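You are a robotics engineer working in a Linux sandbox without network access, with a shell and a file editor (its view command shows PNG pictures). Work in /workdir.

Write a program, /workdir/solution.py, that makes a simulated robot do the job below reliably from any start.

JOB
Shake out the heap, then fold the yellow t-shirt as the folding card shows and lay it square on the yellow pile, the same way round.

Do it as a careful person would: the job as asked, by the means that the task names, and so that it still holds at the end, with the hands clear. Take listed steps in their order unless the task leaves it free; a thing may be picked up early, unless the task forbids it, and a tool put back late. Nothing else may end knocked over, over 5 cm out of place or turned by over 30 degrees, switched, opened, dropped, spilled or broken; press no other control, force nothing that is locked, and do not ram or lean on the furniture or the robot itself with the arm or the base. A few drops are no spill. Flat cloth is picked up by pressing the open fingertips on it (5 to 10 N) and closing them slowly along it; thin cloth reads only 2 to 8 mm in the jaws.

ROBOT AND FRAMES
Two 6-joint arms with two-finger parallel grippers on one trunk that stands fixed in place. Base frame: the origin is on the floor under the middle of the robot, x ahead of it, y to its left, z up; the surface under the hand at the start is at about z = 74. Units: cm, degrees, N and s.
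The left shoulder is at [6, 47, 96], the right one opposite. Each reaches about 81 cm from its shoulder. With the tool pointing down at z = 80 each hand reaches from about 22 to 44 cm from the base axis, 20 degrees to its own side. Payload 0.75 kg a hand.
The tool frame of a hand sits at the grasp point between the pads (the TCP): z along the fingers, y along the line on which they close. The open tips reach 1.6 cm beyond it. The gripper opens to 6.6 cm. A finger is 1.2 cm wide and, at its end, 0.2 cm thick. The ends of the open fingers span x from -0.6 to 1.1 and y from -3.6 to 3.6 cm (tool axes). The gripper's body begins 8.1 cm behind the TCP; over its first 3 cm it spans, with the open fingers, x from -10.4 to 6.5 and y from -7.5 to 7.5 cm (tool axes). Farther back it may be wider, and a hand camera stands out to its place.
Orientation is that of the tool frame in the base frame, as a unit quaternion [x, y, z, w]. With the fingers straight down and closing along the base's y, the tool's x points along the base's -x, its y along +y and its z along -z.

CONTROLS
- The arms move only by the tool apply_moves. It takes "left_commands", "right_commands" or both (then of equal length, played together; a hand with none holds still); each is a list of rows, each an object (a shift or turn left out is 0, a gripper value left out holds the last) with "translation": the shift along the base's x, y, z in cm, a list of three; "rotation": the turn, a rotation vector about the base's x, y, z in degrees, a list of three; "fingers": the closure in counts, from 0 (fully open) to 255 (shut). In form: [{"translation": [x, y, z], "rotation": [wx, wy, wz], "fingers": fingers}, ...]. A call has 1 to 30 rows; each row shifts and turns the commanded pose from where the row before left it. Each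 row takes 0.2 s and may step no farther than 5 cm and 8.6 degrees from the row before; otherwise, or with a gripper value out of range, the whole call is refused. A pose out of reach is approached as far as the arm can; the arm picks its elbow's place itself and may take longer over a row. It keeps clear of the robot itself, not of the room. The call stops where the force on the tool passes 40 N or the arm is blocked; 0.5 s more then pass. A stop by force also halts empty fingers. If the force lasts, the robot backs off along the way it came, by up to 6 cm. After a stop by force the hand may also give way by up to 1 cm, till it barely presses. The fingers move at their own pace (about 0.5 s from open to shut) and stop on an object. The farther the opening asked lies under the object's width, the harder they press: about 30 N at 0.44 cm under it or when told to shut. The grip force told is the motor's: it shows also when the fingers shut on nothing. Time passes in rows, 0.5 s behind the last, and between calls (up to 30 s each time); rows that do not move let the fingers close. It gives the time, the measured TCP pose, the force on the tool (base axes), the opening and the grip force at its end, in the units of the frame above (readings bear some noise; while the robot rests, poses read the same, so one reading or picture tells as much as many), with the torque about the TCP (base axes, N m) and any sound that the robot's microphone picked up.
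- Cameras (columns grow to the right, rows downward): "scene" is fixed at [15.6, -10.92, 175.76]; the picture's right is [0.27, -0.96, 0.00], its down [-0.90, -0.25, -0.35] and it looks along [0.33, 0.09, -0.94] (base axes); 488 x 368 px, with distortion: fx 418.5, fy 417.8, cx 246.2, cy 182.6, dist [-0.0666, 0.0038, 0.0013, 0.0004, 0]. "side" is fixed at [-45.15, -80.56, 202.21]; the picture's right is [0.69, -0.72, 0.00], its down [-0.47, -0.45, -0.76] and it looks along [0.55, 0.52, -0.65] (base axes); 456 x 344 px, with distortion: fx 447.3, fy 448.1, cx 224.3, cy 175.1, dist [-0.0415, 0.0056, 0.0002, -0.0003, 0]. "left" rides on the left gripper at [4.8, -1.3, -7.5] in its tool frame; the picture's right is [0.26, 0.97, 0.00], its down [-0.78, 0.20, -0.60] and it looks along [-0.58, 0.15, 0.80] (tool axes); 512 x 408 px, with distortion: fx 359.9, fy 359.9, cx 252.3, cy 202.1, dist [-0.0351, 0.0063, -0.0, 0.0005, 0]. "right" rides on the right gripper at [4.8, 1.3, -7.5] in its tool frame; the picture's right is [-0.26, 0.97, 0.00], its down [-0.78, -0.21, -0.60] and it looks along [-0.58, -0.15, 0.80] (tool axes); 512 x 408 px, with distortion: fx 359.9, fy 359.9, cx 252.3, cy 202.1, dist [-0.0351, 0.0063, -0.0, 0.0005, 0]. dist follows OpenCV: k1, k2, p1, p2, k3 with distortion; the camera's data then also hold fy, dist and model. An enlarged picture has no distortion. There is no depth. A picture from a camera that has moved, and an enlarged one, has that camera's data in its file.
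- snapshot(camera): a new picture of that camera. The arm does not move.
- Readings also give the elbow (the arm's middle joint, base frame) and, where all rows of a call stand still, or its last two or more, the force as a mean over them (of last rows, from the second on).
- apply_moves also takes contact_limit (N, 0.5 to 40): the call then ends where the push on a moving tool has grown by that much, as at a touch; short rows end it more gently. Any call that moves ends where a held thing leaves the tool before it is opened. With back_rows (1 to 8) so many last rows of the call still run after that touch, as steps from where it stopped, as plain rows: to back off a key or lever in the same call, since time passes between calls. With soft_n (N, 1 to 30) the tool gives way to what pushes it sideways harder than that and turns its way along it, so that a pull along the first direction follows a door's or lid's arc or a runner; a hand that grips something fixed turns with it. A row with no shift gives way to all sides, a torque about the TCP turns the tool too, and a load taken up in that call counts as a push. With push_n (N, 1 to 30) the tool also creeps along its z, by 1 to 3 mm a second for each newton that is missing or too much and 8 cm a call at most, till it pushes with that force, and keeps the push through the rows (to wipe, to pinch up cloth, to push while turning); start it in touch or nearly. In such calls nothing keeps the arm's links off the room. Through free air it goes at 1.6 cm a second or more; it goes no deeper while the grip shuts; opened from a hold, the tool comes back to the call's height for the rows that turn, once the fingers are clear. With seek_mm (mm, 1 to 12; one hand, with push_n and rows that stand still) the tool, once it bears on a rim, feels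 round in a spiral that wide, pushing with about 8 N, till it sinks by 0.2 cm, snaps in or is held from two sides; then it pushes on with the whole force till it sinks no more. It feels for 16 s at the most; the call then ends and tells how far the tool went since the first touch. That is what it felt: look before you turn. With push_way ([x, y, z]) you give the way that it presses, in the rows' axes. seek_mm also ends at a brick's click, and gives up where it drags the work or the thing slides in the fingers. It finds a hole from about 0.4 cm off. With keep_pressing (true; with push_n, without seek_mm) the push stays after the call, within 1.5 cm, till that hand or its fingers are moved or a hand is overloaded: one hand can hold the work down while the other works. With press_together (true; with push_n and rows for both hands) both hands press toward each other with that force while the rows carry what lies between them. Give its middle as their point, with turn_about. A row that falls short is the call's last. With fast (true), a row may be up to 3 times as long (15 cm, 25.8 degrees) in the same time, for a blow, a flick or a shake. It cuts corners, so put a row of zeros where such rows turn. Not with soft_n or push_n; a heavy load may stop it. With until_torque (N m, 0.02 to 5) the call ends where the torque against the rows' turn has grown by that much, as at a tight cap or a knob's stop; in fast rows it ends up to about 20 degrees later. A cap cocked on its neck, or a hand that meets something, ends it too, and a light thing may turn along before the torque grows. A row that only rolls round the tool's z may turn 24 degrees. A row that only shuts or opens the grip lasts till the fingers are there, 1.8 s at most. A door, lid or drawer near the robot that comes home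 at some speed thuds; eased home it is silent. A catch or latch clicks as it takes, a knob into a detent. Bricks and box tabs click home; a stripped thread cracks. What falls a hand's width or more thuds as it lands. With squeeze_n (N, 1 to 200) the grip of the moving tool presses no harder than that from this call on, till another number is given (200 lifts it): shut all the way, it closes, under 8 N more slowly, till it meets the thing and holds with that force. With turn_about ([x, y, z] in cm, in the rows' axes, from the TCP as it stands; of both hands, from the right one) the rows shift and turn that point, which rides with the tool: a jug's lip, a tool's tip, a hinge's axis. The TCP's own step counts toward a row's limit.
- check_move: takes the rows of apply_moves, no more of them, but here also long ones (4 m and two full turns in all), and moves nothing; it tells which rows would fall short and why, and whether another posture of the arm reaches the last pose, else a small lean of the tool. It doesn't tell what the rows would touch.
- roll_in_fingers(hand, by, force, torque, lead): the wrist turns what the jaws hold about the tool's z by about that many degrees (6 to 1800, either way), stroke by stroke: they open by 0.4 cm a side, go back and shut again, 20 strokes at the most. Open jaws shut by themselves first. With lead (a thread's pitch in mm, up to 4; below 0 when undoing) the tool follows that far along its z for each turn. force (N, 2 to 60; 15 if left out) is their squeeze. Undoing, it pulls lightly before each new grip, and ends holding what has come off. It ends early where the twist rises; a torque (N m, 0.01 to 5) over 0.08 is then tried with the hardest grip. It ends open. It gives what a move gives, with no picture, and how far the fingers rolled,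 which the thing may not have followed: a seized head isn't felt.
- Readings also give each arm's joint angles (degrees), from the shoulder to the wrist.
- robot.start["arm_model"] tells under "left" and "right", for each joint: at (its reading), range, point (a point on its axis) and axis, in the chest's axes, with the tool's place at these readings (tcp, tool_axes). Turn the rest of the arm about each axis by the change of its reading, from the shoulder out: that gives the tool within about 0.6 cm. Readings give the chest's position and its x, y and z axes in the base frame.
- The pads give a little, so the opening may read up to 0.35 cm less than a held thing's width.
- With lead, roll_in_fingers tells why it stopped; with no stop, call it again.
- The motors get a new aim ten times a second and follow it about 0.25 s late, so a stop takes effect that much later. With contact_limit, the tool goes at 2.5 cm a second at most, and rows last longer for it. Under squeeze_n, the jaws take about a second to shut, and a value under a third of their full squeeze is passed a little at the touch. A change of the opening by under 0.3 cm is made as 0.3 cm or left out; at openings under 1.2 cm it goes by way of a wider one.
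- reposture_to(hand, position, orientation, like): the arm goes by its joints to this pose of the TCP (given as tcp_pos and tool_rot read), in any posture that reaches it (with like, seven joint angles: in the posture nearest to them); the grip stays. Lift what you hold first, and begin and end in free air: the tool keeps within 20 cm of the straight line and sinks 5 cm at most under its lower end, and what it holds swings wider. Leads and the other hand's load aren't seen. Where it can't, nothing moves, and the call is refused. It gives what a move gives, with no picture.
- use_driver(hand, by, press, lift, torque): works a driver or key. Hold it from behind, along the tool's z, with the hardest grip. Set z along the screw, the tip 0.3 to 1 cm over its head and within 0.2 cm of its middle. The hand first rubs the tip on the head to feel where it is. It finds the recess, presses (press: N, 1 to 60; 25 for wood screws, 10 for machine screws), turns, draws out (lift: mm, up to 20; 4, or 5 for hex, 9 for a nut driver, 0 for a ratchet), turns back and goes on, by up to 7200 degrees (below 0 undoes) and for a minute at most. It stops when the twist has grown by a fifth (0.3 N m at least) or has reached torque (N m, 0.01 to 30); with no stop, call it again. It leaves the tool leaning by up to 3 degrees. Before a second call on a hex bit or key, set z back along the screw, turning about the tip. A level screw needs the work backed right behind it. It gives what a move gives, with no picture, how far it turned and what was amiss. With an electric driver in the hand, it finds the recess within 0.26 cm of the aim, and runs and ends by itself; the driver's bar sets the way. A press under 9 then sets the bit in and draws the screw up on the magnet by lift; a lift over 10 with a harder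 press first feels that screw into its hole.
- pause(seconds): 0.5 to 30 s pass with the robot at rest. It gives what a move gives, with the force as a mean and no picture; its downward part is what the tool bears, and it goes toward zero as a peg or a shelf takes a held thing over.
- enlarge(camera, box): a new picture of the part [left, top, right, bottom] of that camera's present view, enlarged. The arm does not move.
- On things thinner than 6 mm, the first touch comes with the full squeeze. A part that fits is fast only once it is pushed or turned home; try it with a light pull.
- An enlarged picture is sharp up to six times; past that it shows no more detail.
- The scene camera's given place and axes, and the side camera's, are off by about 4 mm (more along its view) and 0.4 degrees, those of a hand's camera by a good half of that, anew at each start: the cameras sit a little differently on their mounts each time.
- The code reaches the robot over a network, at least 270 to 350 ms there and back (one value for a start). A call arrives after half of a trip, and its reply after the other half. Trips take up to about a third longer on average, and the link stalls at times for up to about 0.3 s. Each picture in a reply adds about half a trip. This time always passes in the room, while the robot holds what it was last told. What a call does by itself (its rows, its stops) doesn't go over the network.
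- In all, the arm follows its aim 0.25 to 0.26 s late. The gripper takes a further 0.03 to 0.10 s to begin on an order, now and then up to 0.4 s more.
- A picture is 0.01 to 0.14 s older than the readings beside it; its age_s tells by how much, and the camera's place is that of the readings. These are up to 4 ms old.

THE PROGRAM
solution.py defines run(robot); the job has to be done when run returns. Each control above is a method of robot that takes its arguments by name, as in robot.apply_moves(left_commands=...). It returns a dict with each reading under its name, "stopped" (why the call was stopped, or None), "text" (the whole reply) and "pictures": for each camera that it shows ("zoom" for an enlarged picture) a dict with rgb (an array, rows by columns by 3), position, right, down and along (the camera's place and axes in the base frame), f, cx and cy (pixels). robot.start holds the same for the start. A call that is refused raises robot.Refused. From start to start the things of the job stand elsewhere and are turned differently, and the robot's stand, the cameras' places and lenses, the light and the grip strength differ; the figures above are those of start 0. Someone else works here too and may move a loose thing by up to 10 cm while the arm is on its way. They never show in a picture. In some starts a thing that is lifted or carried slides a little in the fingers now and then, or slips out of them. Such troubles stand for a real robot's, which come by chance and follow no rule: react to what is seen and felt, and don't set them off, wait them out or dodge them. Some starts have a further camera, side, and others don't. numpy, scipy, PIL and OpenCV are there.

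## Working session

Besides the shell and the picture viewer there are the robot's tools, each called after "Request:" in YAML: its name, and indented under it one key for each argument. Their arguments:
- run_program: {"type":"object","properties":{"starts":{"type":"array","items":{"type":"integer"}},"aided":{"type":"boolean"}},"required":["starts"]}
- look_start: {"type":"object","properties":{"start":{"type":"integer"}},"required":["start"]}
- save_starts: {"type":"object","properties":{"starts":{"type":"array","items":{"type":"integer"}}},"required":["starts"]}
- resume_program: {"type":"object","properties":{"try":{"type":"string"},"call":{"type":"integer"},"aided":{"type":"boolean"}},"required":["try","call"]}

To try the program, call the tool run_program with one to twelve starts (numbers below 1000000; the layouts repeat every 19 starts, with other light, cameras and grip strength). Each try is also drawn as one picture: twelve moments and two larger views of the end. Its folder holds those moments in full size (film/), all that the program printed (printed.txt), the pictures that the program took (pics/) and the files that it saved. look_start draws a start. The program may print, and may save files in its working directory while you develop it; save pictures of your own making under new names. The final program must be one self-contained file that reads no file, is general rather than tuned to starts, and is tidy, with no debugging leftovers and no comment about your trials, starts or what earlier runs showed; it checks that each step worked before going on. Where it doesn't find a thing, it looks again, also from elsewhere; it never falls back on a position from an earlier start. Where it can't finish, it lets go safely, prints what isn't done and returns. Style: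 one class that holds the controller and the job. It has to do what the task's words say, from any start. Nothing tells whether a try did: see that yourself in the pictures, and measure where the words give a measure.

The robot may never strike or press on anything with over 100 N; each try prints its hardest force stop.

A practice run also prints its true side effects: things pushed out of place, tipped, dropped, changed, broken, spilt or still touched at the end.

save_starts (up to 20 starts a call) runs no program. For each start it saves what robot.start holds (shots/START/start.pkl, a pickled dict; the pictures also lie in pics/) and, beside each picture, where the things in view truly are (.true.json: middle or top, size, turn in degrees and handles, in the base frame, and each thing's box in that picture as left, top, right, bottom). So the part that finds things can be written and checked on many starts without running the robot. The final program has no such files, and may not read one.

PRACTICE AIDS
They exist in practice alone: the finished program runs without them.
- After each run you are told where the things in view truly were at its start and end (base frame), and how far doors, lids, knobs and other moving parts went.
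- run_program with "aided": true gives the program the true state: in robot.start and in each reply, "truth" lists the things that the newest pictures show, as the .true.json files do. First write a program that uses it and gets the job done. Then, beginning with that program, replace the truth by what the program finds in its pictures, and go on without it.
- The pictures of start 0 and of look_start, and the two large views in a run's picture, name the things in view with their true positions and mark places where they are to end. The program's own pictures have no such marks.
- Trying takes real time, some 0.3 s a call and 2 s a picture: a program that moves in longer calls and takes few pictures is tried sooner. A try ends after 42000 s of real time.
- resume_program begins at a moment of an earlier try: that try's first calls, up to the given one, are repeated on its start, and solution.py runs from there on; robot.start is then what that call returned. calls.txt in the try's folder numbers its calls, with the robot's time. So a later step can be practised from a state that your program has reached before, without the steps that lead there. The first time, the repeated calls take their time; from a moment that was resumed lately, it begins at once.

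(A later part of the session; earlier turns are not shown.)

View /workdir/tmp/a.png

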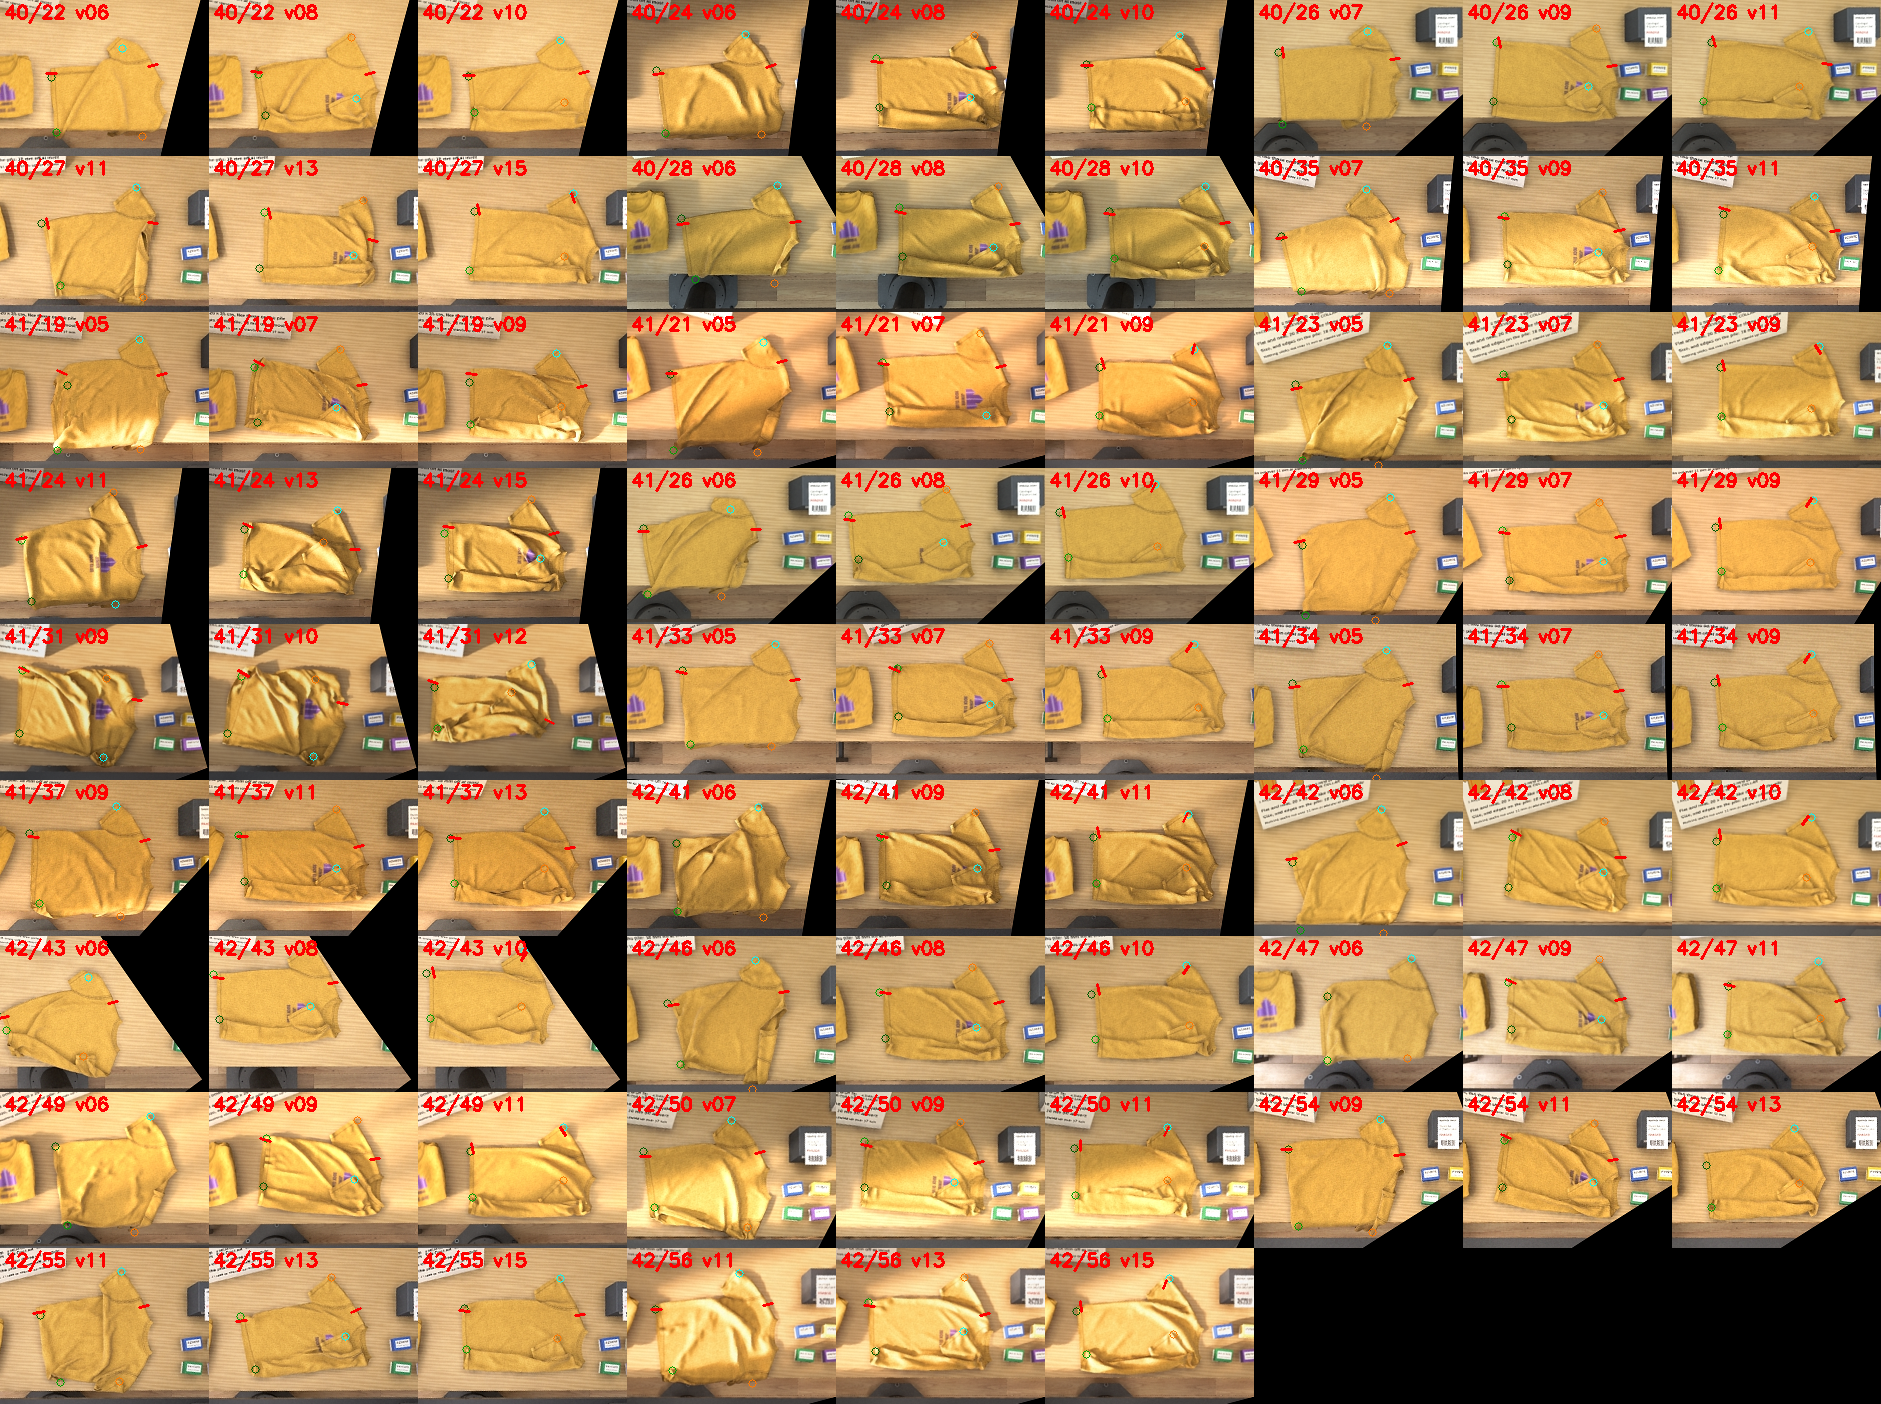

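```bash
cd /workdir; sed -n 1,330p src/b_job.py
```

```text
class ShirtFolder:
    """The controller and the job."""

    def __init__(self, robot):
        self.robot, self.state = robot, robot.start
        self.scene = robot.start['pictures']['scene']
        self.errors = np.zeros(len(ERROR_SIZES))
        self.aim, self.sent, self.held = {}, {}, set()
        self.view = self.shirt = self.rim = self.free = self.edge = self.right_limit = None
        self.frame = self.pile = self.side_shift = None
        self.pile_top, self.print_spot, self.pile_was = PILE_TOP, PRINT_SPOT, []
        for hand in HANDS:
            self.resync(hand)

    # ------------------------------------------------------------ moving

    def call(self, control, **arguments):
        reply = getattr(self.robot, control)(**arguments)
        if 'left_tcp_pos' in reply:
            self.state = reply
        return reply

    def reading(self, hand):
        rotation = Rotation.from_quat(self.state[hand + '_tool_rot'])
        direction = rotation.apply(UP)
        tip, lean = self.state[hand + '_tcp_pos'] + FINGERTIP * direction, lean_of(direction)
        twist = bearing((swing(lean).inv() * rotation).apply([-1, 0, 0]))
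        return np.r_[tip, lean, outward(hand, tip) + wrap(twist - outward(hand, tip))]

    def width(self, hand):
        return self.state[hand + '_gripper_width']

    def error(self, hand, pose):
        """What a pose that the motors read lacks, to be the pose that the scene camera sees."""
        direction = swing(pose[3:5]).apply(-UP)
        shift, turn = error_terms(hand, pose[:3], direction, self.scene['position'])
        turned = Rotation.from_rotvec(turn @ self.errors).apply(direction)
        return np.r_[shift @ self.errors, 0, lean_of(turned) - pose[3:5], 0]

    def where(self, hand):
        return self.reading(hand) + self.error(hand, self.reading(hand))

    def for_motors(self, hand, pose):
        return within_reach(hand, pose - self.error(hand, within_reach(hand, pose)))

    def resync(self, hand):
        self.sent[hand], self.aim[hand] = self.reading(hand), self.where(hand)

    def lag(self, hand):
        """How far the soft arm trails its command."""
        return np.r_[np.clip(self.sent[hand] - self.reading(hand), -2.2, 2.2)[:3], 0, 0, 0]

    def gap(self):
        return norm((self.where('left') - self.where('right'))[:3])

    def raised(self, hands, height):
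        return {hand: self.aim[hand] + height * RISE for hand in hands}

    def carrying(self, hand, point, lean=(0, 0), twist=None):
        """A pose at point, twisted as asked or as now, as far as that is easy on the wrist."""
        twist = self.aim[hand][5] if twist is None else twist
        return np.r_[point, lean, np.clip(twist, outward(hand, point) - 150, outward(hand, point) + 150)]

    def rows(self, leg, hands, speed):
        """Rows for one leg: it may name poses for hands, an opening and a least number of rows."""
        routes = {hand: np.vstack([self.aim[hand], leg.get(hand, self.aim[hand])]) for hand in hands}
        count = max(len(route) + int(norm(np.diff(route * (3, 3, 3, 1, 1, 1), axis=0)).sum() / 6)
                    for route in routes.values())
        paths = {hand: np.array([self.sent[hand]] + [self.for_motors(hand, pose) if hand in leg else self.sent[hand]
                                                     for pose in resampled(route, np.linspace(0, 1, count)[1:])])
                 for hand, route in routes.items()}
        steps = np.diff(list(paths.values()), axis=1)
        turns = (norm(steps[..., 3:5]) + abs(steps[..., 5])) / (21 if speed > PLAIN_SPEED else 7.5)
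        effort = np.r_[0, np.cumsum(np.maximum(norm(steps[..., :3]) / speed, turns).max(0) + 1e-6)]
        marks = np.linspace(0, effort[-1], 1 + max(int(np.ceil(effort[-1])), leg.get('rows', 1)))
        rows = {}
        for hand in hands:
            poses = resampled(paths[hand], marks, effort)
            turned = Rotation.concatenate([orientation(pose) for pose in poses])
            shifts = np.diff(poses[:, :3] - FINGERTIP * turned.apply(UP), axis=0)
            rotations = (turned[1:] * turned[:-1].inv()).as_rotvec(degrees=True)
            rows[hand] = [{'translation': shift.tolist(), 'rotation': rotation.tolist()}
                          for shift, rotation in zip(shifts, rotations)]
            if 'opening' in leg:
                opening = leg['opening'][hand] if isinstance(leg['opening'], dict) else leg['opening']
                rows[hand][0]['fingers'] = round(255 * (1 - opening / FULL_OPENING))
            self.aim[hand], self.sent[hand] = routes[hand][-1], poses[-1]
        return rows

    def move(self, *legs, speed=PLAIN_SPEED, leeway=4.5, **options):
        """Play legs one after another; speed is in cm a row. Raises if stopped or if a grip is lost."""
        hands = [hand for hand in HANDS if any(hand in leg for leg in legs)]
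        parts = [self.rows(leg, hands, leg.get('speed', speed)) for leg in legs]
        rows = {hand + '_commands': [row for part in parts for row in part[hand]] for hand in hands}
        if max(leg.get('speed', speed) for leg in legs) > PLAIN_SPEED:
            options['fast'] = True
        for first in range(0, len(rows[hands[0] + '_commands']), 30):
            self.call('apply_moves', **{name: some[first:first + 30] for name, some in rows.items()}, **options)
            if self.state['stopped']:
                break
        astray = [hand for hand in hands if norm((self.sent[hand] - self.reading(hand))[:3]) > leeway]
        for hand in hands if self.state['stopped'] else astray:
            self.resync(hand)
        emptied = {hand for hand in self.held if self.width(hand) < 0.02}
        self.held -= emptied
        expect(not emptied, 'the shirt slipped from the fingers')
        expect(not self.state['stopped'], f"a move was stopped ({self.state['stopped']})")
        expect(not astray, 'a hand did not get where it was sent')

    def follow(self, stages, **options):
        """Take both hands through a list of poses for the two."""
        self.move({hand: [poses[hand] for poses in stages] for hand in HANDS}, **options)

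    def park(self, *hands):
        hands = hands or HANDS
        self.move({hand: self.aim[hand] + max(88 - self.aim[hand][2], 0) * RISE for hand in hands},
                  {hand: np.r_[PARKED[hand], 0, 0, outward(hand, PARKED[hand])] for hand in hands}, speed=12, leeway=15)
        for hand in hands:
            if norm(self.lag(hand)) > 1.3:
                self.resync(hand)

    def press(self, force, down, *legs):
        """Press the fingertips down from the given poses, and keep them pressed through the legs."""
        self.move(down, {'rows': 4}, *legs, push_n=force, push_way=[0, 0, -1], squeeze_n=60)
        for hand in down:
            self.sent[hand][2] = self.aim[hand][2] = self.reading(hand)[2] - 0.6

    def let_go(self, *hands):
        """Open the hands, draw them back along their fingers and take them out of the view."""
        self.held -= set(hands)
        back = {hand: self.aim[hand] + np.r_[swing(self.aim[hand][3:5]).apply(5.5 * UP), 0, 0, 0] for hand in hands}
        for _ in range(2):
            with suppress(RuntimeError):
                self.move({'opening': 3.2, 'rows': 2}, back, {hand: pose + 4 * RISE for hand, pose in back.items()}, speed=3)
                break
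        self.park(*hands)

    def smooth_and_let_go(self, *hands):
        """Open the fingers along the table, which undoes their pinch, and take the hands away."""
        self.held -= set(hands)
        self.press(3, {hand: self.aim[hand] + self.lag(hand) - 0.5 * RISE for hand in hands}, {'opening': 4.5})
        self.let_go(*hands)

    def shake(self, *hands):
        down, up = self.raised(hands, -12), self.raised(hands, 0)
        self.move(down, {}, up, {}, down, {}, up, {}, speed=14)

    # ------------------------------------------------------------ looking

    def snapshot(self, camera):
        return self.call('snapshot', camera=camera)['pictures'][camera]

    def look(self, *others):
        """Find the pile, the shirt, and the part of the shirt's rim that shows against the table.

        Other pictures fill in what the scene camera does not show.
        """
        self.scene = self.snapshot('scene')
        pictures = [self.scene, *others]
        if self.side_shift is not None:
            side = self.snapshot('side')
            pictures.append({**side, 'position': side['position'] + self.side_shift})
        self.view = view = merged([top_view(picture) for picture in pictures])
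        if 'left' not in self.held and self.print_spot is not None:
            piles = (find_folded(top_view(picture, self.pile_top), self.print_spot, self.pile) for picture in pictures)
            self.pile = next((pile for pile in piles if pile is not None), self.pile)
        cloth, cover = cloth_in(view), self.pile_cover(0.8)
        fingers = bool(self.held) & (view.green < 0.6 * ndimage.maximum_filter(view.green, 5 * PIXELS))
        hidden = grow(shrink(~cloth & (fingers | ~view.wood), 0.4), 1.2) | grow(cover, 0.6)
        self.shirt = grow(largest(shrink(cloth & ~cover, 0.6)), 1.0) & cloth & ~cover
        self.rim = GRID[border(self.shirt) & ~hidden]

    def pile_cover(self, margin):
        """What the pile, with a margin round it, hides of the table."""
        camera, cover = np.array(self.scene['position']), np.zeros(GRID_SHAPE, bool)
        for z in (TABLE, self.pile_top) if self.pile is not None else ():
            spots = camera[:2] + (GRID - camera[:2]) * (camera[2] - z) / (camera[2] - TABLE)
            cover |= (abs(local(spots, self.pile)) < FOLDED_HALF + margin).all(-1)
        return cover

    def shirt_shows(self):
        return self.shirt.sum() > 100 * PIXELS ** 2

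    def find_shirt(self):
        """Look until the shirt and the pile show; the last time also with the cameras of the free hands."""
        for hands in ((), (), sorted(set(HANDS) - self.held)):
            self.look(*(picture for hand in hands for picture in self.pictures_from(hand)))
            if self.pile is not None and self.shirt_shows():
                return
        raise RuntimeError(f"the {'yellow pile' if self.pile is None else 'shirt'} is not to be seen")

    def pictures_from(self, hand):
        """Pictures of the table on a hand's own side, taken with its camera."""
        pictures = []
        for y in np.sign(SHOULDER[hand][1]) * np.array([25, 40, 55]):
            self.move({hand: np.r_[24, y, 102, -15, 0, 0], 'opening': 0}, {}, speed=10)
            picture, pose = dict(self.snapshot(hand)), self.reading(hand)
            error = self.error(hand, pose)
            turn = orientation(pose + error) * orientation(pose).inv()
            picture['position'] = pose[:3] + error[:3] + turn.apply(picture['position'] - pose[:3])
            pictures.append({**picture, **{axis: turn.apply(picture[axis]) for axis in ('right', 'down', 'along')}})
        self.park(hand)
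        return pictures

    def survey(self):
        """Find the pile and the free part of the table, and learn where the hands truly are."""
        self.park()
        self.find_shirt()
        self.edge, turn = find_front_edge(self.view)
        expect(abs(turn) < 15, 'the table does not lie in reach of both hands')
        self.free = self.view.wood | self.view.yellow | self.view.purple
        self.right_limit = self.find_right_limit()
        self.calibrate()
        if not sample(self.view.seen, [(self.edge + 8, self.right_limit - 4), (50, self.right_limit - 4)]).all():
            for picture in self.pictures_from('right'):
                self.free |= top_view(picture).wood & ~shrink(self.view.seen, 1)
            self.right_limit = self.find_right_limit()
            self.bring_in_side_camera()

    def bring_in_side_camera(self):
        """Use the side camera, if there is one, lined up with the scene camera by the print on the pile."""
        if 'side' in self.robot.start['pictures']:
            pile = find_folded(top_view(self.snapshot('side'), PILE_TOP), PRINT_SPOT, self.pile)
            self.side_shift = at((0, 0) if pile is None else place(PRINT_SPOT, self.pile) - place(PRINT_SPOT, pile), 0)

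    def obstacles(self):
        return GRID[grow(shrink(~self.free, 1.0), 1.0) & (GRID[..., 0] > self.edge + 4)]

    def find_right_limit(self):
        x, y = self.obstacles().T
        return y[(x < 54) & (y < min(-10, GRID[self.shirt][:, 1].min() - 2))].max(initial=-65)

    def far_limit(self, right, left):
        """Where the free table ends, ahead of the robot, between two values of y."""
        x, y = self.obstacles().T
        return x[(x > 52) & (y > right) & (y < left)].min(initial=90)

    def pile_side(self):
        return self.pile[1] - half_spans(self.pile)[1] - 0.7

    def showing_poses(self, hand):
        """Varied poses in which the scene camera sees the fingertips from the side, over the table."""
        random, camera = np.random.default_rng(0), np.array(self.scene['position'])
        side = 1 if hand == 'left' else -1
        low, high = np.array([33, -15, 88]), np.array([min(52, self.far_limit(-20, 30) - 12), 32, 92])
        backdrop = shrink(ndimage.binary_fill_holes(self.free) & (GRID[..., 0] > self.edge), 3)
        for _ in range(6000):
            tip = random.uniform(low, high) * (1, side, 1)
            lean = random.uniform(15, 55) * heading(random.uniform(0, 360))
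            pose = np.r_[tip, lean, outward(hand, tip) + random.uniform(-50, 50)]
            sight = orientation(pose).inv().apply(unit(camera - tip))
            if (abs(sight[1]) > 0.7 and -0.6 < sight[0] < 0.2 and arm_can(hand, tip, lean[None])[0]
                    and sample(backdrop, camera + (tip - camera) * (camera[2] - TABLE) / (camera[2] - tip[2])) > 0.5):
                yield pose

    def calibrate(self):
        """Fit the arms' errors to where the scene camera sees the fingertips."""
        terms, measured = [], []
        for hand in HANDS:
            wanted = len(measured) + 2 * 11
            for pose in islice(self.showing_poses(hand), 25):
                self.move({hand: pose, 'opening': 0}, {}, speed=10)
                tip, rotation = self.reading(hand)[:3], orientation(self.reading(hand))
                pixels = project(self.scene, tip + 6 * np.array([(1, 0, 0), (-1, 0, 0), (0, 1, 0), (0, -1, 0)]))
                box = np.clip([pixels.min(0), pixels.max(0)], 0, self.scene['rgb'].shape[1::-1]).astype(int)
                picture = self.call('enlarge', camera='scene', box=box.ravel().tolist())['pictures']['zoom']
                seen = find_fingertips(picture, tip, rotation)
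                if seen is not None:
                    terms.extend(error_terms(hand, tip, rotation.apply(UP), self.scene['position'])[0])
                    measured.extend(seen - tip[:2])
                if len(measured) == wanted:
                    break
            self.park(hand)
        if measured:
            self.errors = fit_errors(terms, measured)
        for hand in HANDS:
            self.aim[hand] = self.sent[hand] + self.error(hand, self.sent[hand])

    # ------------------------------------------------------------ gripping cloth

    def grip(self, hand, cost, pose, opening, sweep=(0, 0)):
        return SimpleNamespace(cost=cost, pose=pose, bulk=bulk(hand, pose), opening=opening, sweep=np.r_[sweep, 0, 0, 0, 0])

    def corner_grips(self, hand, corner, deeper=0.0, opening=3.5):
        """Pinches near a corner, with both fingertips level on the cloth."""
        depth, leans = depth_in(self.shirt) - deeper, np.arange(-10, 47, 2.0)
        spots = GRID[(norm(GRID - corner) < 5.5 + 2 * deeper) & (depth >= 1.2) & (GRID[..., 0] > self.edge + 1.2)][::2]
        error = self.error(hand, within_reach(hand, np.r_[corner, TABLE, 0, 0, 0]))[:3]
        for turn in np.arange(-96, 101, 8.0):
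            twist = outward(hand, corner) + turn
            jaw = heading(twist + 90) * opening / 2
            fit = spots[np.minimum(sample(depth, spots + jaw), sample(depth, spots - jaw)) >= 0.6]
            tips = np.column_stack([fit, np.full(len(fit), TABLE)])
            cost = norm(fit - corner)[:, None] + 0.02 * abs(leans) + 0.003 * abs(turn)
            cost[~arm_can(hand, tips[:, None] - error, leans[:, None] * heading(twist), 58.2)] = np.inf
            if np.isfinite(cost).any():
                spot, lean = np.unravel_index(cost.argmin(), cost.shape)
                pose = np.r_[tips[spot], leans[lean] * heading(twist), twist]
                if off_deck(pose) > 1:
                    yield self.grip(hand, cost.min(), pose, opening)

    def edge_grips(self, hand, spot, outer, opening, tilt, leeway=(-30, 30), most_turn=115, sweeps=True):
        """Pinches in which one finger stays on a spot, while the other comes from the bearing outer.

        That one is lower by tilt, runs along the table and sweeps the cloth's edge up against the first.
        """
        tip, leans = at(spot, TABLE), np.arange(-26, 47, 2.0)
        true_tip = tip - self.error(hand, within_reach(hand, np.r_[tip, 0, 0, 0]))[:3]
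        for turn in np.arange(-most_turn, most_turn + 1, 3.0):
            twist = outward(hand, spot) + turn
            askew = wrap(twist + 90 - outer, 180)
            way = heading(outer + askew)
            vectors = leans[:, None] * heading(twist) - tilt * way
            cost = (leans / 30) ** 2 + 0.001 * abs(turn) + (askew / 25) ** 2
            possible = np.flatnonzero(arm_can(hand, true_tip, vectors, 58.2) & (leeway[0] <= askew <= leeway[1])
                                      & arm_can(hand, true_tip + at(way * opening / 2, 0), vectors, 58.4))
            for index in possible[cost[possible].argsort()][::3]:
                pose = np.r_[tip, vectors[index], twist]
                if min(off_deck(pose), off_deck(pose + np.r_[way * opening / 2, 0, 0, 0, 0])) > 1:
                    yield self.grip(hand, cost[index], pose, opening, way * sweeps)

    def nearest_grips(self, hand, corner, deeper=0.0):
        """Pinches at a corner, or else as near to it as the hand can get."""
        rim = GRID[border(self.shirt)][::15]
        for point in [corner, *rim[norm(rim - corner).argsort()]]:
            grips = list(self.corner_grips(hand, point, deeper))
            if self.choose({hand: grips}):
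                return grips
```

```bash
cd /workdir; sed -n 331,640p src/b_job.py
```

```text
        return []

    def choose(self, options):
        """The best of the hands' grips that keep the arms apart, or None."""
        holding = [bulk(hand, self.aim[hand]) for hand in self.held]
        for some in sorted(product(*options.values()), key=lambda some: sum(grip.cost for grip in some)):
            grips = dict(zip(options, some))
            landing = (bulk(hand, grip.pose + z * RISE) for hand, grip in grips.items() for z in (0, 4, 8))
            if ((len(some) < 2 or clearance(some[0].bulk, some[1].bulk) > 0.5)
                    and all(clearance(arm, other) > 3 for other in holding for arm in landing)):
                return grips
        return None

    def pinch(self, grips, force, thickness):
        """Press the open fingertips on the cloth and close them along it."""
        def above(height):
            return {hand: grip.pose + grip.opening / 2 * grip.sweep + height * RISE for hand, grip in grips.items()}

        def stroke(share):
            return {'opening': {hand: max(grip.opening * (1 - share), 1.3) * (share < 1) for hand, grip in grips.items()},
                    **{hand: down[hand] - (min(share + 0.2, 1) * grip.opening / 2 + 0.08 * force) * grip.sweep
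                       - 0.11 * share * grip.opening * RISE for hand, grip in grips.items()}}

        self.move({**above(12), 'opening': {hand: grip.opening for hand, grip in grips.items()}, 'speed': 12}, {},
                  {**above(1.8 + thickness), 'speed': 3.5})
        down = {hand: self.aim[hand] + self.lag(hand) - (1.2 + 0.7 * thickness) * RISE for hand in grips}
        sweeping = any(grip.sweep.any() for grip in grips.values())
        strokes = [{'rows': 3}, *map(stroke, (0.2, 0.45, 0.7, 1))] if sweeping else []
        self.press(force, down, *strokes, {'opening': 0})

    def take(self, options, force=7, thickness=0.3, least=0.1):
        """Pinch the cloth till the fingers read the least width; a hand that misses smooths it and reaches further in."""
        caught = set()
        for deeper in (0, 0.4, 0.8):
            grips = self.choose(options(deeper))
            expect(grips, 'a part of the shirt is out of reach')
            self.pinch({hand: grip for hand, grip in grips.items() if hand not in caught}, force, thickness)
            caught |= {hand for hand in grips if least * (1 - 0.6 * deeper) < self.width(hand) < 2.2}
            missed = [hand for hand in grips if hand not in caught]
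            if not missed:
                self.held |= caught
                return
            self.move({hand: self.aim[hand] + grips[hand].opening / 2 * grips[hand].sweep + 0.6 * RISE for hand in missed}, speed=1.5)
            self.smooth_and_let_go(*missed)
            if not caught:
                self.find_shirt()
        raise RuntimeError('the fingers did not catch the cloth')

    def take_corner(self, hand, find):
        """Take the corner that a function finds in the shirt's outline."""
        self.take(lambda deeper: {hand: self.nearest_grips(hand, find(self.shirt), deeper)}, force=6)

    # ------------------------------------------------------------ shaking out

    def shake_out(self):
        """Go from corner to corner until the hands hold one side of the shirt, and spread it out by that."""
        self.take_loose_corner()
        for _ in range(3):
            self.hang_and_trail(65)
            self.take_corner('left', trailing_corner)
            self.hang_and_drape()
            if hem_lies_free(self.edge + 23, self.shirt):
                self.put_down('left')
                self.take_corner('left', lambda shirt: furthest(GRID[shirt], (1, 1)))
                self.hang_and_drape()
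            self.put_down('right')
            sleeve = find_sleeve(self.shirt)
            self.take_corner('right', partial(free_corner, self.edge + 15.5))
            if not sleeve or sleeve.side > 0:
                self.spread_out()
                return
            self.put_down('left')
        raise RuntimeError('the shirt did not come to lie open')

    def put_down(self, hand):
        """Let go of a corner, clear of the table's edge."""
        self.move({hand: self.carrying(hand, at(self.aim[hand][:2] + (2 if hand == 'right' else 5, 0), TABLE + 2))})
        self.let_go(hand)
        self.find_shirt()

    def take_loose_corner(self):
        """Take a corner of the heap with the right hand; the left one fetches it if it is too far for that."""
        self.find_shirt()
        corner = loose_corner(self.shirt)
        left, right = (min((norm(grip.pose[:2] - corner) for grip in self.nearest_grips(hand, corner)), default=99)
                       for hand in HANDS)
        if right <= max(left, 3.3):
            self.take_corner('right', loose_corner)
            return
        self.take_corner('left', loose_corner)
        self.lay_aside()
        self.find_shirt()
        self.take_corner('right', lambda shirt: furthest(GRID[shirt], (0, 1)))

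    def lay_aside(self):
        """Lay what is held on the free part of the table, with the held part to the left, and let go."""
        hands, x = sorted(self.held), max(38, self.edge + 12)
        places = {'left': -6, 'right': -24} if len(hands) == 2 else {hands[0]: -14}

        def over(z, onward=0):
            return {hand: self.carrying(hand, (x, places[hand] + onward, z)) for hand in hands}

        self.move({**self.raised(hands, 8), 'speed': 4}, over(115, 19), over(115), over(94),
                  {**over(TABLE + 2, min(self.pile_side() - 5, 3) - max(places.values())), 'speed': 4}, speed=7)
        self.let_go(*hands)

    def hang_and_trail(self, length):
        """Shake the shirt by one corner, then trail it over the table so that its lowest corner lies free.

        length is how far it hangs down at most; if it turns out to be much shorter, it is trailed once more.
        """
        x, first = max(40, self.edge + 14), min(self.pile_side() - 4, 10)
        last = max(first - length + 15, self.right_limit + 3)
        self.move({**self.raised(['right'], 8), 'speed': 4}, {'right': self.carrying('right', (41, -15, TABLE + length + 3))},
                  speed=10)
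        self.shake('right')
        self.move({'right': self.carrying('right', (x, first, TABLE + length - 7)), 'speed': 7}, {},
                  {'right': self.carrying('right', (x, first, TABLE + length - 14))},
                  {'right': self.carrying('right', (x, last, TABLE + length - first + last))})
        self.find_shirt()
        corner = trailing_corner(self.shirt)
        if norm(corner - SHOULDER['left'][:2]) > 68 and length > 45:
            self.hang_and_trail(max(length - max(first - 6 - corner[1], 8), 38))

    def hang_and_drape(self):
        """Shake the shirt by two opposite corners and drape it so that a third lies free."""
        gap = np.clip(self.gap() + 6, 30, 49.5)
        y = min(self.pile_side() - 3, max(8, self.right_limit + 55))

        def both(x, z, slack=0):
            return {'left': self.carrying('left', (x, y, z)), 'right': self.carrying('right', (x, y - gap + slack, z))}

        start = min(max(62, self.edge + 36), self.far_limit(y - gap + 10, y + 5) - 4)
        self.move({**self.raised(['left'], 6), 'speed': 3}, both(44, 100), both(46, 124), speed=8)
        self.shake(*HANDS)
        last = both(self.edge + 5.5, TABLE + 3, 2)
        last['left'] = self.carrying('left', last['left'][:3], twist=last['left'][5] - 110)
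        self.move(both(start, 109), both(self.edge + 6, 90), {**last, 'speed': 5})
        self.find_shirt()

    def stretched(self, left, right, gap):
        """Poses at two points, with the right one shifted along y so that they are gap apart."""
        left, right = within_reach('left', np.r_[left, 0, 0, 0])[:3], np.array(right, float)
        right[1] = left[1] - np.sqrt(max(gap ** 2 - (right - left)[0] ** 2 - (right - left)[2] ** 2, 400))
        return {'left': self.carrying('left', left), 'right': self.carrying('right', right)}

    def choose_frame(self):
        """Decide where the flat shirt is to lie: between the things on the table, with its collar to the right.

        Returns the y along which the left hand carries the hem, and the x up to which the table is free there.
        """
        hem = max(min(self.right_limit + 53, self.pile_side() - 4, 12), self.right_limit + 49.5, min(self.pile_side() - 6, 6))
        far = self.far_limit(hem - 16, hem + 2)
        middle = np.clip(far - 22, 35.5, max(38.5, 32 + 0.6 * hem))
        self.frame = np.array([max(self.edge + 12.3, middle), hem + HEM_CORNER[1], -90.0])
        return hem - 2, far

    def spread_out(self):
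        """Shake the shirt by a sleeve and a hem corner, and unroll it on the table toward the robot."""
        (y, far), way = self.choose_frame(), heading(175)
        ends = place([(-12.5, -33), (-22, 0)], self.frame)

        def stage(rest, lift=0, back=0):
            hanging = np.maximum(rest + (ends - ends[1]) @ way, 0)[:, None]
            left, right = np.hstack([ends - way * (hanging + 6 * min(rest / 22, 1) - back), TABLE + 1.7 + hanging + lift])
            left[0] = min(left[0], 61, far - 3)
            return self.stretched(left, right + max(ROBOT_FRONT + 1.5 - right[0], 0) * np.array([1, 0, 1.5]), 32)

        self.move({**self.raised(HANDS, 5), 'speed': 3}, stage(49, 13, 24), speed=7)
        self.shake(*HANDS)
        self.move(stage(49, 5), {'rows': 2}, speed=4)
        self.follow([stage(rest) for rest in np.linspace(49, 0, 25)], speed=4)
        self.let_go(*HANDS)
        self.find_shirt()

    # ------------------------------------------------------------ measuring the shirt in its frame

    def own_cloth(self):
        return local(GRID[self.shirt], self.frame)

    def far_corners(self):
        """The far corner of the hem and the tip of the far sleeve."""
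        own = self.own_cloth()
        expect(own[:, 1].min() < -20, 'the shirt does not lie open')
        return furthest(own[own[:, 1] < -15], (1, -1)), furthest(own, (1, 0.1))

    def side_at(self, side, low, high):
        """Where the cloth ends on one side of the middle line, between two places along it."""
        own = self.own_cloth()
        return side * np.median([(side * own[abs(own[:, 1] - v) < 0.3, 0]).max(initial=0)
                                 for v in np.linspace(low, high, 9)])

    def middle_at(self, low, high):
        return (self.side_at(1, low, high) + self.side_at(-1, low, high)) / 2

    def end_at(self, end, u):
        """Where the cloth ends toward its collar (1) or its hem (-1), so far beside the middle line."""
        own = self.own_cloth()
        return end * (end * own[abs(own[:, 0] - u) < 0.5, 1]).max(initial=0)

    def ends(self):
        places = np.linspace(-7, 7, 15)
        return np.median([self.end_at(-1, u) for u in places]), np.percentile([self.end_at(1, u) for u in places], 85)

    def side_line(self, side):
        """How far from the middle line a folded side runs at the hem and at the sleeve, and how ragged it is."""
        u, v = local(self.rim, self.frame).T
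        beside = (side * u > 6) & (v > -31) & (v < 6)
        expect(np.ptp(np.r_[v[beside], -12]) > 10, 'a side of the shirt is not to be seen')
        slope, at_sleeve = siegelslopes(side * u[beside], v[beside])
        ragged = np.percentile(abs(side * u[beside] - at_sleeve - slope * v[beside]), 95)
        return np.array([at_sleeve - 33 * slope, at_sleeve]), ragged

    # ------------------------------------------------------------ folding

    def print_shows(self):
        return (self.view.purple & shrink(self.shirt, 2)).sum() > 0.6 * PIXELS ** 2

    def lay_face_down(self):
        """Turn the shirt over until it lies flat and face down. Its near side folds in as it comes down."""
        face_up, was_flat = self.print_shows(), True
        for _ in range(4 + face_up):
            self.turn_over()
            face_up, flat = not face_up or self.print_shows(), self.fit_frame(-6)
            if flat and not face_up and self.near_side_is_in():
                return
            expect(flat or was_flat, 'the shirt stays rumpled')
            was_flat = flat
        raise RuntimeError('the shirt did not come to lie flat')

    def far_side_spots(self):
        """Points of the rim beside the far corner of the hem, and on the far shoulder."""
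        (corner, tip), own = self.far_corners(), local(GRID[border(self.shirt)], self.frame)
        ring = own[abs(norm(own - corner) - 1.6) < 0.2]
        sleeve = self.rim[norm(local(self.rim, self.frame) - tip) < 19]
        expect(len(ring) and len(sleeve) > 50 and self.shirt.sum() > 750 * PIXELS ** 2, 'the shirt does not lie open')
        frame, misfit = register(sleeve, traced(OUTLINE), np.r_[place(tip - SLEEVE_TIP, self.frame), self.frame[2]])
        shoulder = self.rim[norm(self.rim - place(MID_SHOULDER, frame)).argmin()]
        hem = place(furthest(ring, (-1, -1)), self.frame)
        expect(norm(tip - SLEEVE_TIP) < 14 and abs(frame[2] - self.frame[2]) < 30 and np.median(misfit) < 1.2
               and 39 < norm(hem - shoulder) < 50, 'the shirt does not lie open')
        return np.array([hem, shoulder])

    def far_side_grips(self, deeper):
        spots = self.far_side_spots()
        along = unit(spots[0] - spots[1])
        ways = unit(normals(self.shirt, spots) + (along, -along))
        return {hand: self.edge_grips(hand, spot - (inside + deeper) * way, bearing(way), inside + 1.55 + deeper, 5)
                for hand, spot, way, inside in zip(HANDS, spots, ways, (2.4, 2.0))}

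    def turn_over(self):
        """Lift the far side by its hem and its shoulder, shake the shirt and trail it, taut, toward the robot.

        The side by which it is held, with its sleeve, is folded in at the end.
        """
        self.take(self.far_side_grips)
        (y, far), gap = self.choose_frame(), np.clip(41.6, self.gap() - 0.3, self.gap() + 4)
        side, lengths = self.frame[0] + HEM_CORNER[0] + 2.3, HEM_CORNER[0] + np.array([15.2, 11.7])
        spare = np.clip(min(67, far - 2) - side, 0, 7)

        def stage(share, over=0):
            heights = lengths + share * (3.5 - lengths)
            x = side + spare * (1 - share) - trailing(lengths, heights) + (0, 1.2 * min(over, 9))
            return self.stretched(*np.column_stack([x, (y, y), TABLE + 1.7 + heights + over]), gap)

        self.move({**self.raised(HANDS, 5), 'speed': 3}, self.stretched((50, y, 129), (50, 0, 125.5), gap), speed=7)
        self.shake(*HANDS)
        self.move(stage(0, 13), {'rows': 2}, speed=6)
        self.follow([stage(0, 9)] + [stage(share) for share in np.linspace(0, 1, 16) ** 1.6], speed=4)
        self.find_shirt()
        self.fit_frame(2)
        inward = np.clip((-3.1, -6.8) - local([self.aim[hand] for hand in HANDS], self.frame)[:, 0], -2.5, 14)
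        ends = self.stretched(*(at(self.aim[hand][:2] + (x, 0), TABLE + 1.7) for hand, x in zip(HANDS, inward)), gap)
        self.move({hand: arc(self.aim[hand], ends[hand], 1.8) for hand in HANDS}, speed=3)
        self.note('down')
        self.smooth_and_let_go(*HANDS)
        self.find_shirt()

    def fit_frame(self, beyond):
        """Fit the frame to the outline beyond a line along the shirt. Returns whether that is a flat shirt's."""
        frame = self.frame
        for _ in range(2):
            u, v = local(self.rim, frame).T
            expect((u > beyond).sum() > 100, 'the shirt does not lie open')
            frame, _ = register(self.rim[(u > beyond) & ((u < 15) | (v < -10))], traced(OUTLINE), frame)
        own = local(self.rim, frame)
        misfit = cKDTree(traced(OUTLINE)).query(own[own[:, 0] > beyond])[0]
        corners = sample(depth_in(self.shirt), place([HEM_CORNER, SLEEVE_TIP], frame))
        self.misfit = np.r_[np.percentile(misfit, [50, 80, 92, 100]), corners], frame
        if np.median(misfit) > 0.8 or abs(frame[2] - self.frame[2]) > 10:
            return False
        self.frame = frame
        return np.percentile(misfit, 92) < 1.45 and corners.min() > -2.2

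    def near_side_is_in(self):
        line, ragged = self.side_line(-1)
        return (abs(line - FOLDED_HALF[0]) < (2.3, 1.7)).all() and ragged < 1.5

    def far_corner_grips(self, deeper):
        """Pinches that close across the shirt, at the far corner of the hem and at the tip of the far sleeve."""
        corner, tip = self.far_corners()
        side = self.side_at(1, corner[1] + 1, corner[1] + 2)
        spot = side - 2.4 - deeper, self.end_at(-1, side - 1.5) + 1.8 + deeper / 2
        grips = {hand: [grip for grip in self.corner_grips(hand, place(point, self.frame), deeper / 2)
                        if abs(wrap(grip.pose[5] - self.frame[2], 180)) < 36] for hand, point in zip(HANDS, (corner, tip))}
        if not deeper:
            grips['left'] = list(self.edge_grips('left', place(spot, self.frame), self.frame[2] + 90, 3.9, 4)) or grips['left']
        return grips

    def folded_over(self, hand, line, slack, z, lean):
```

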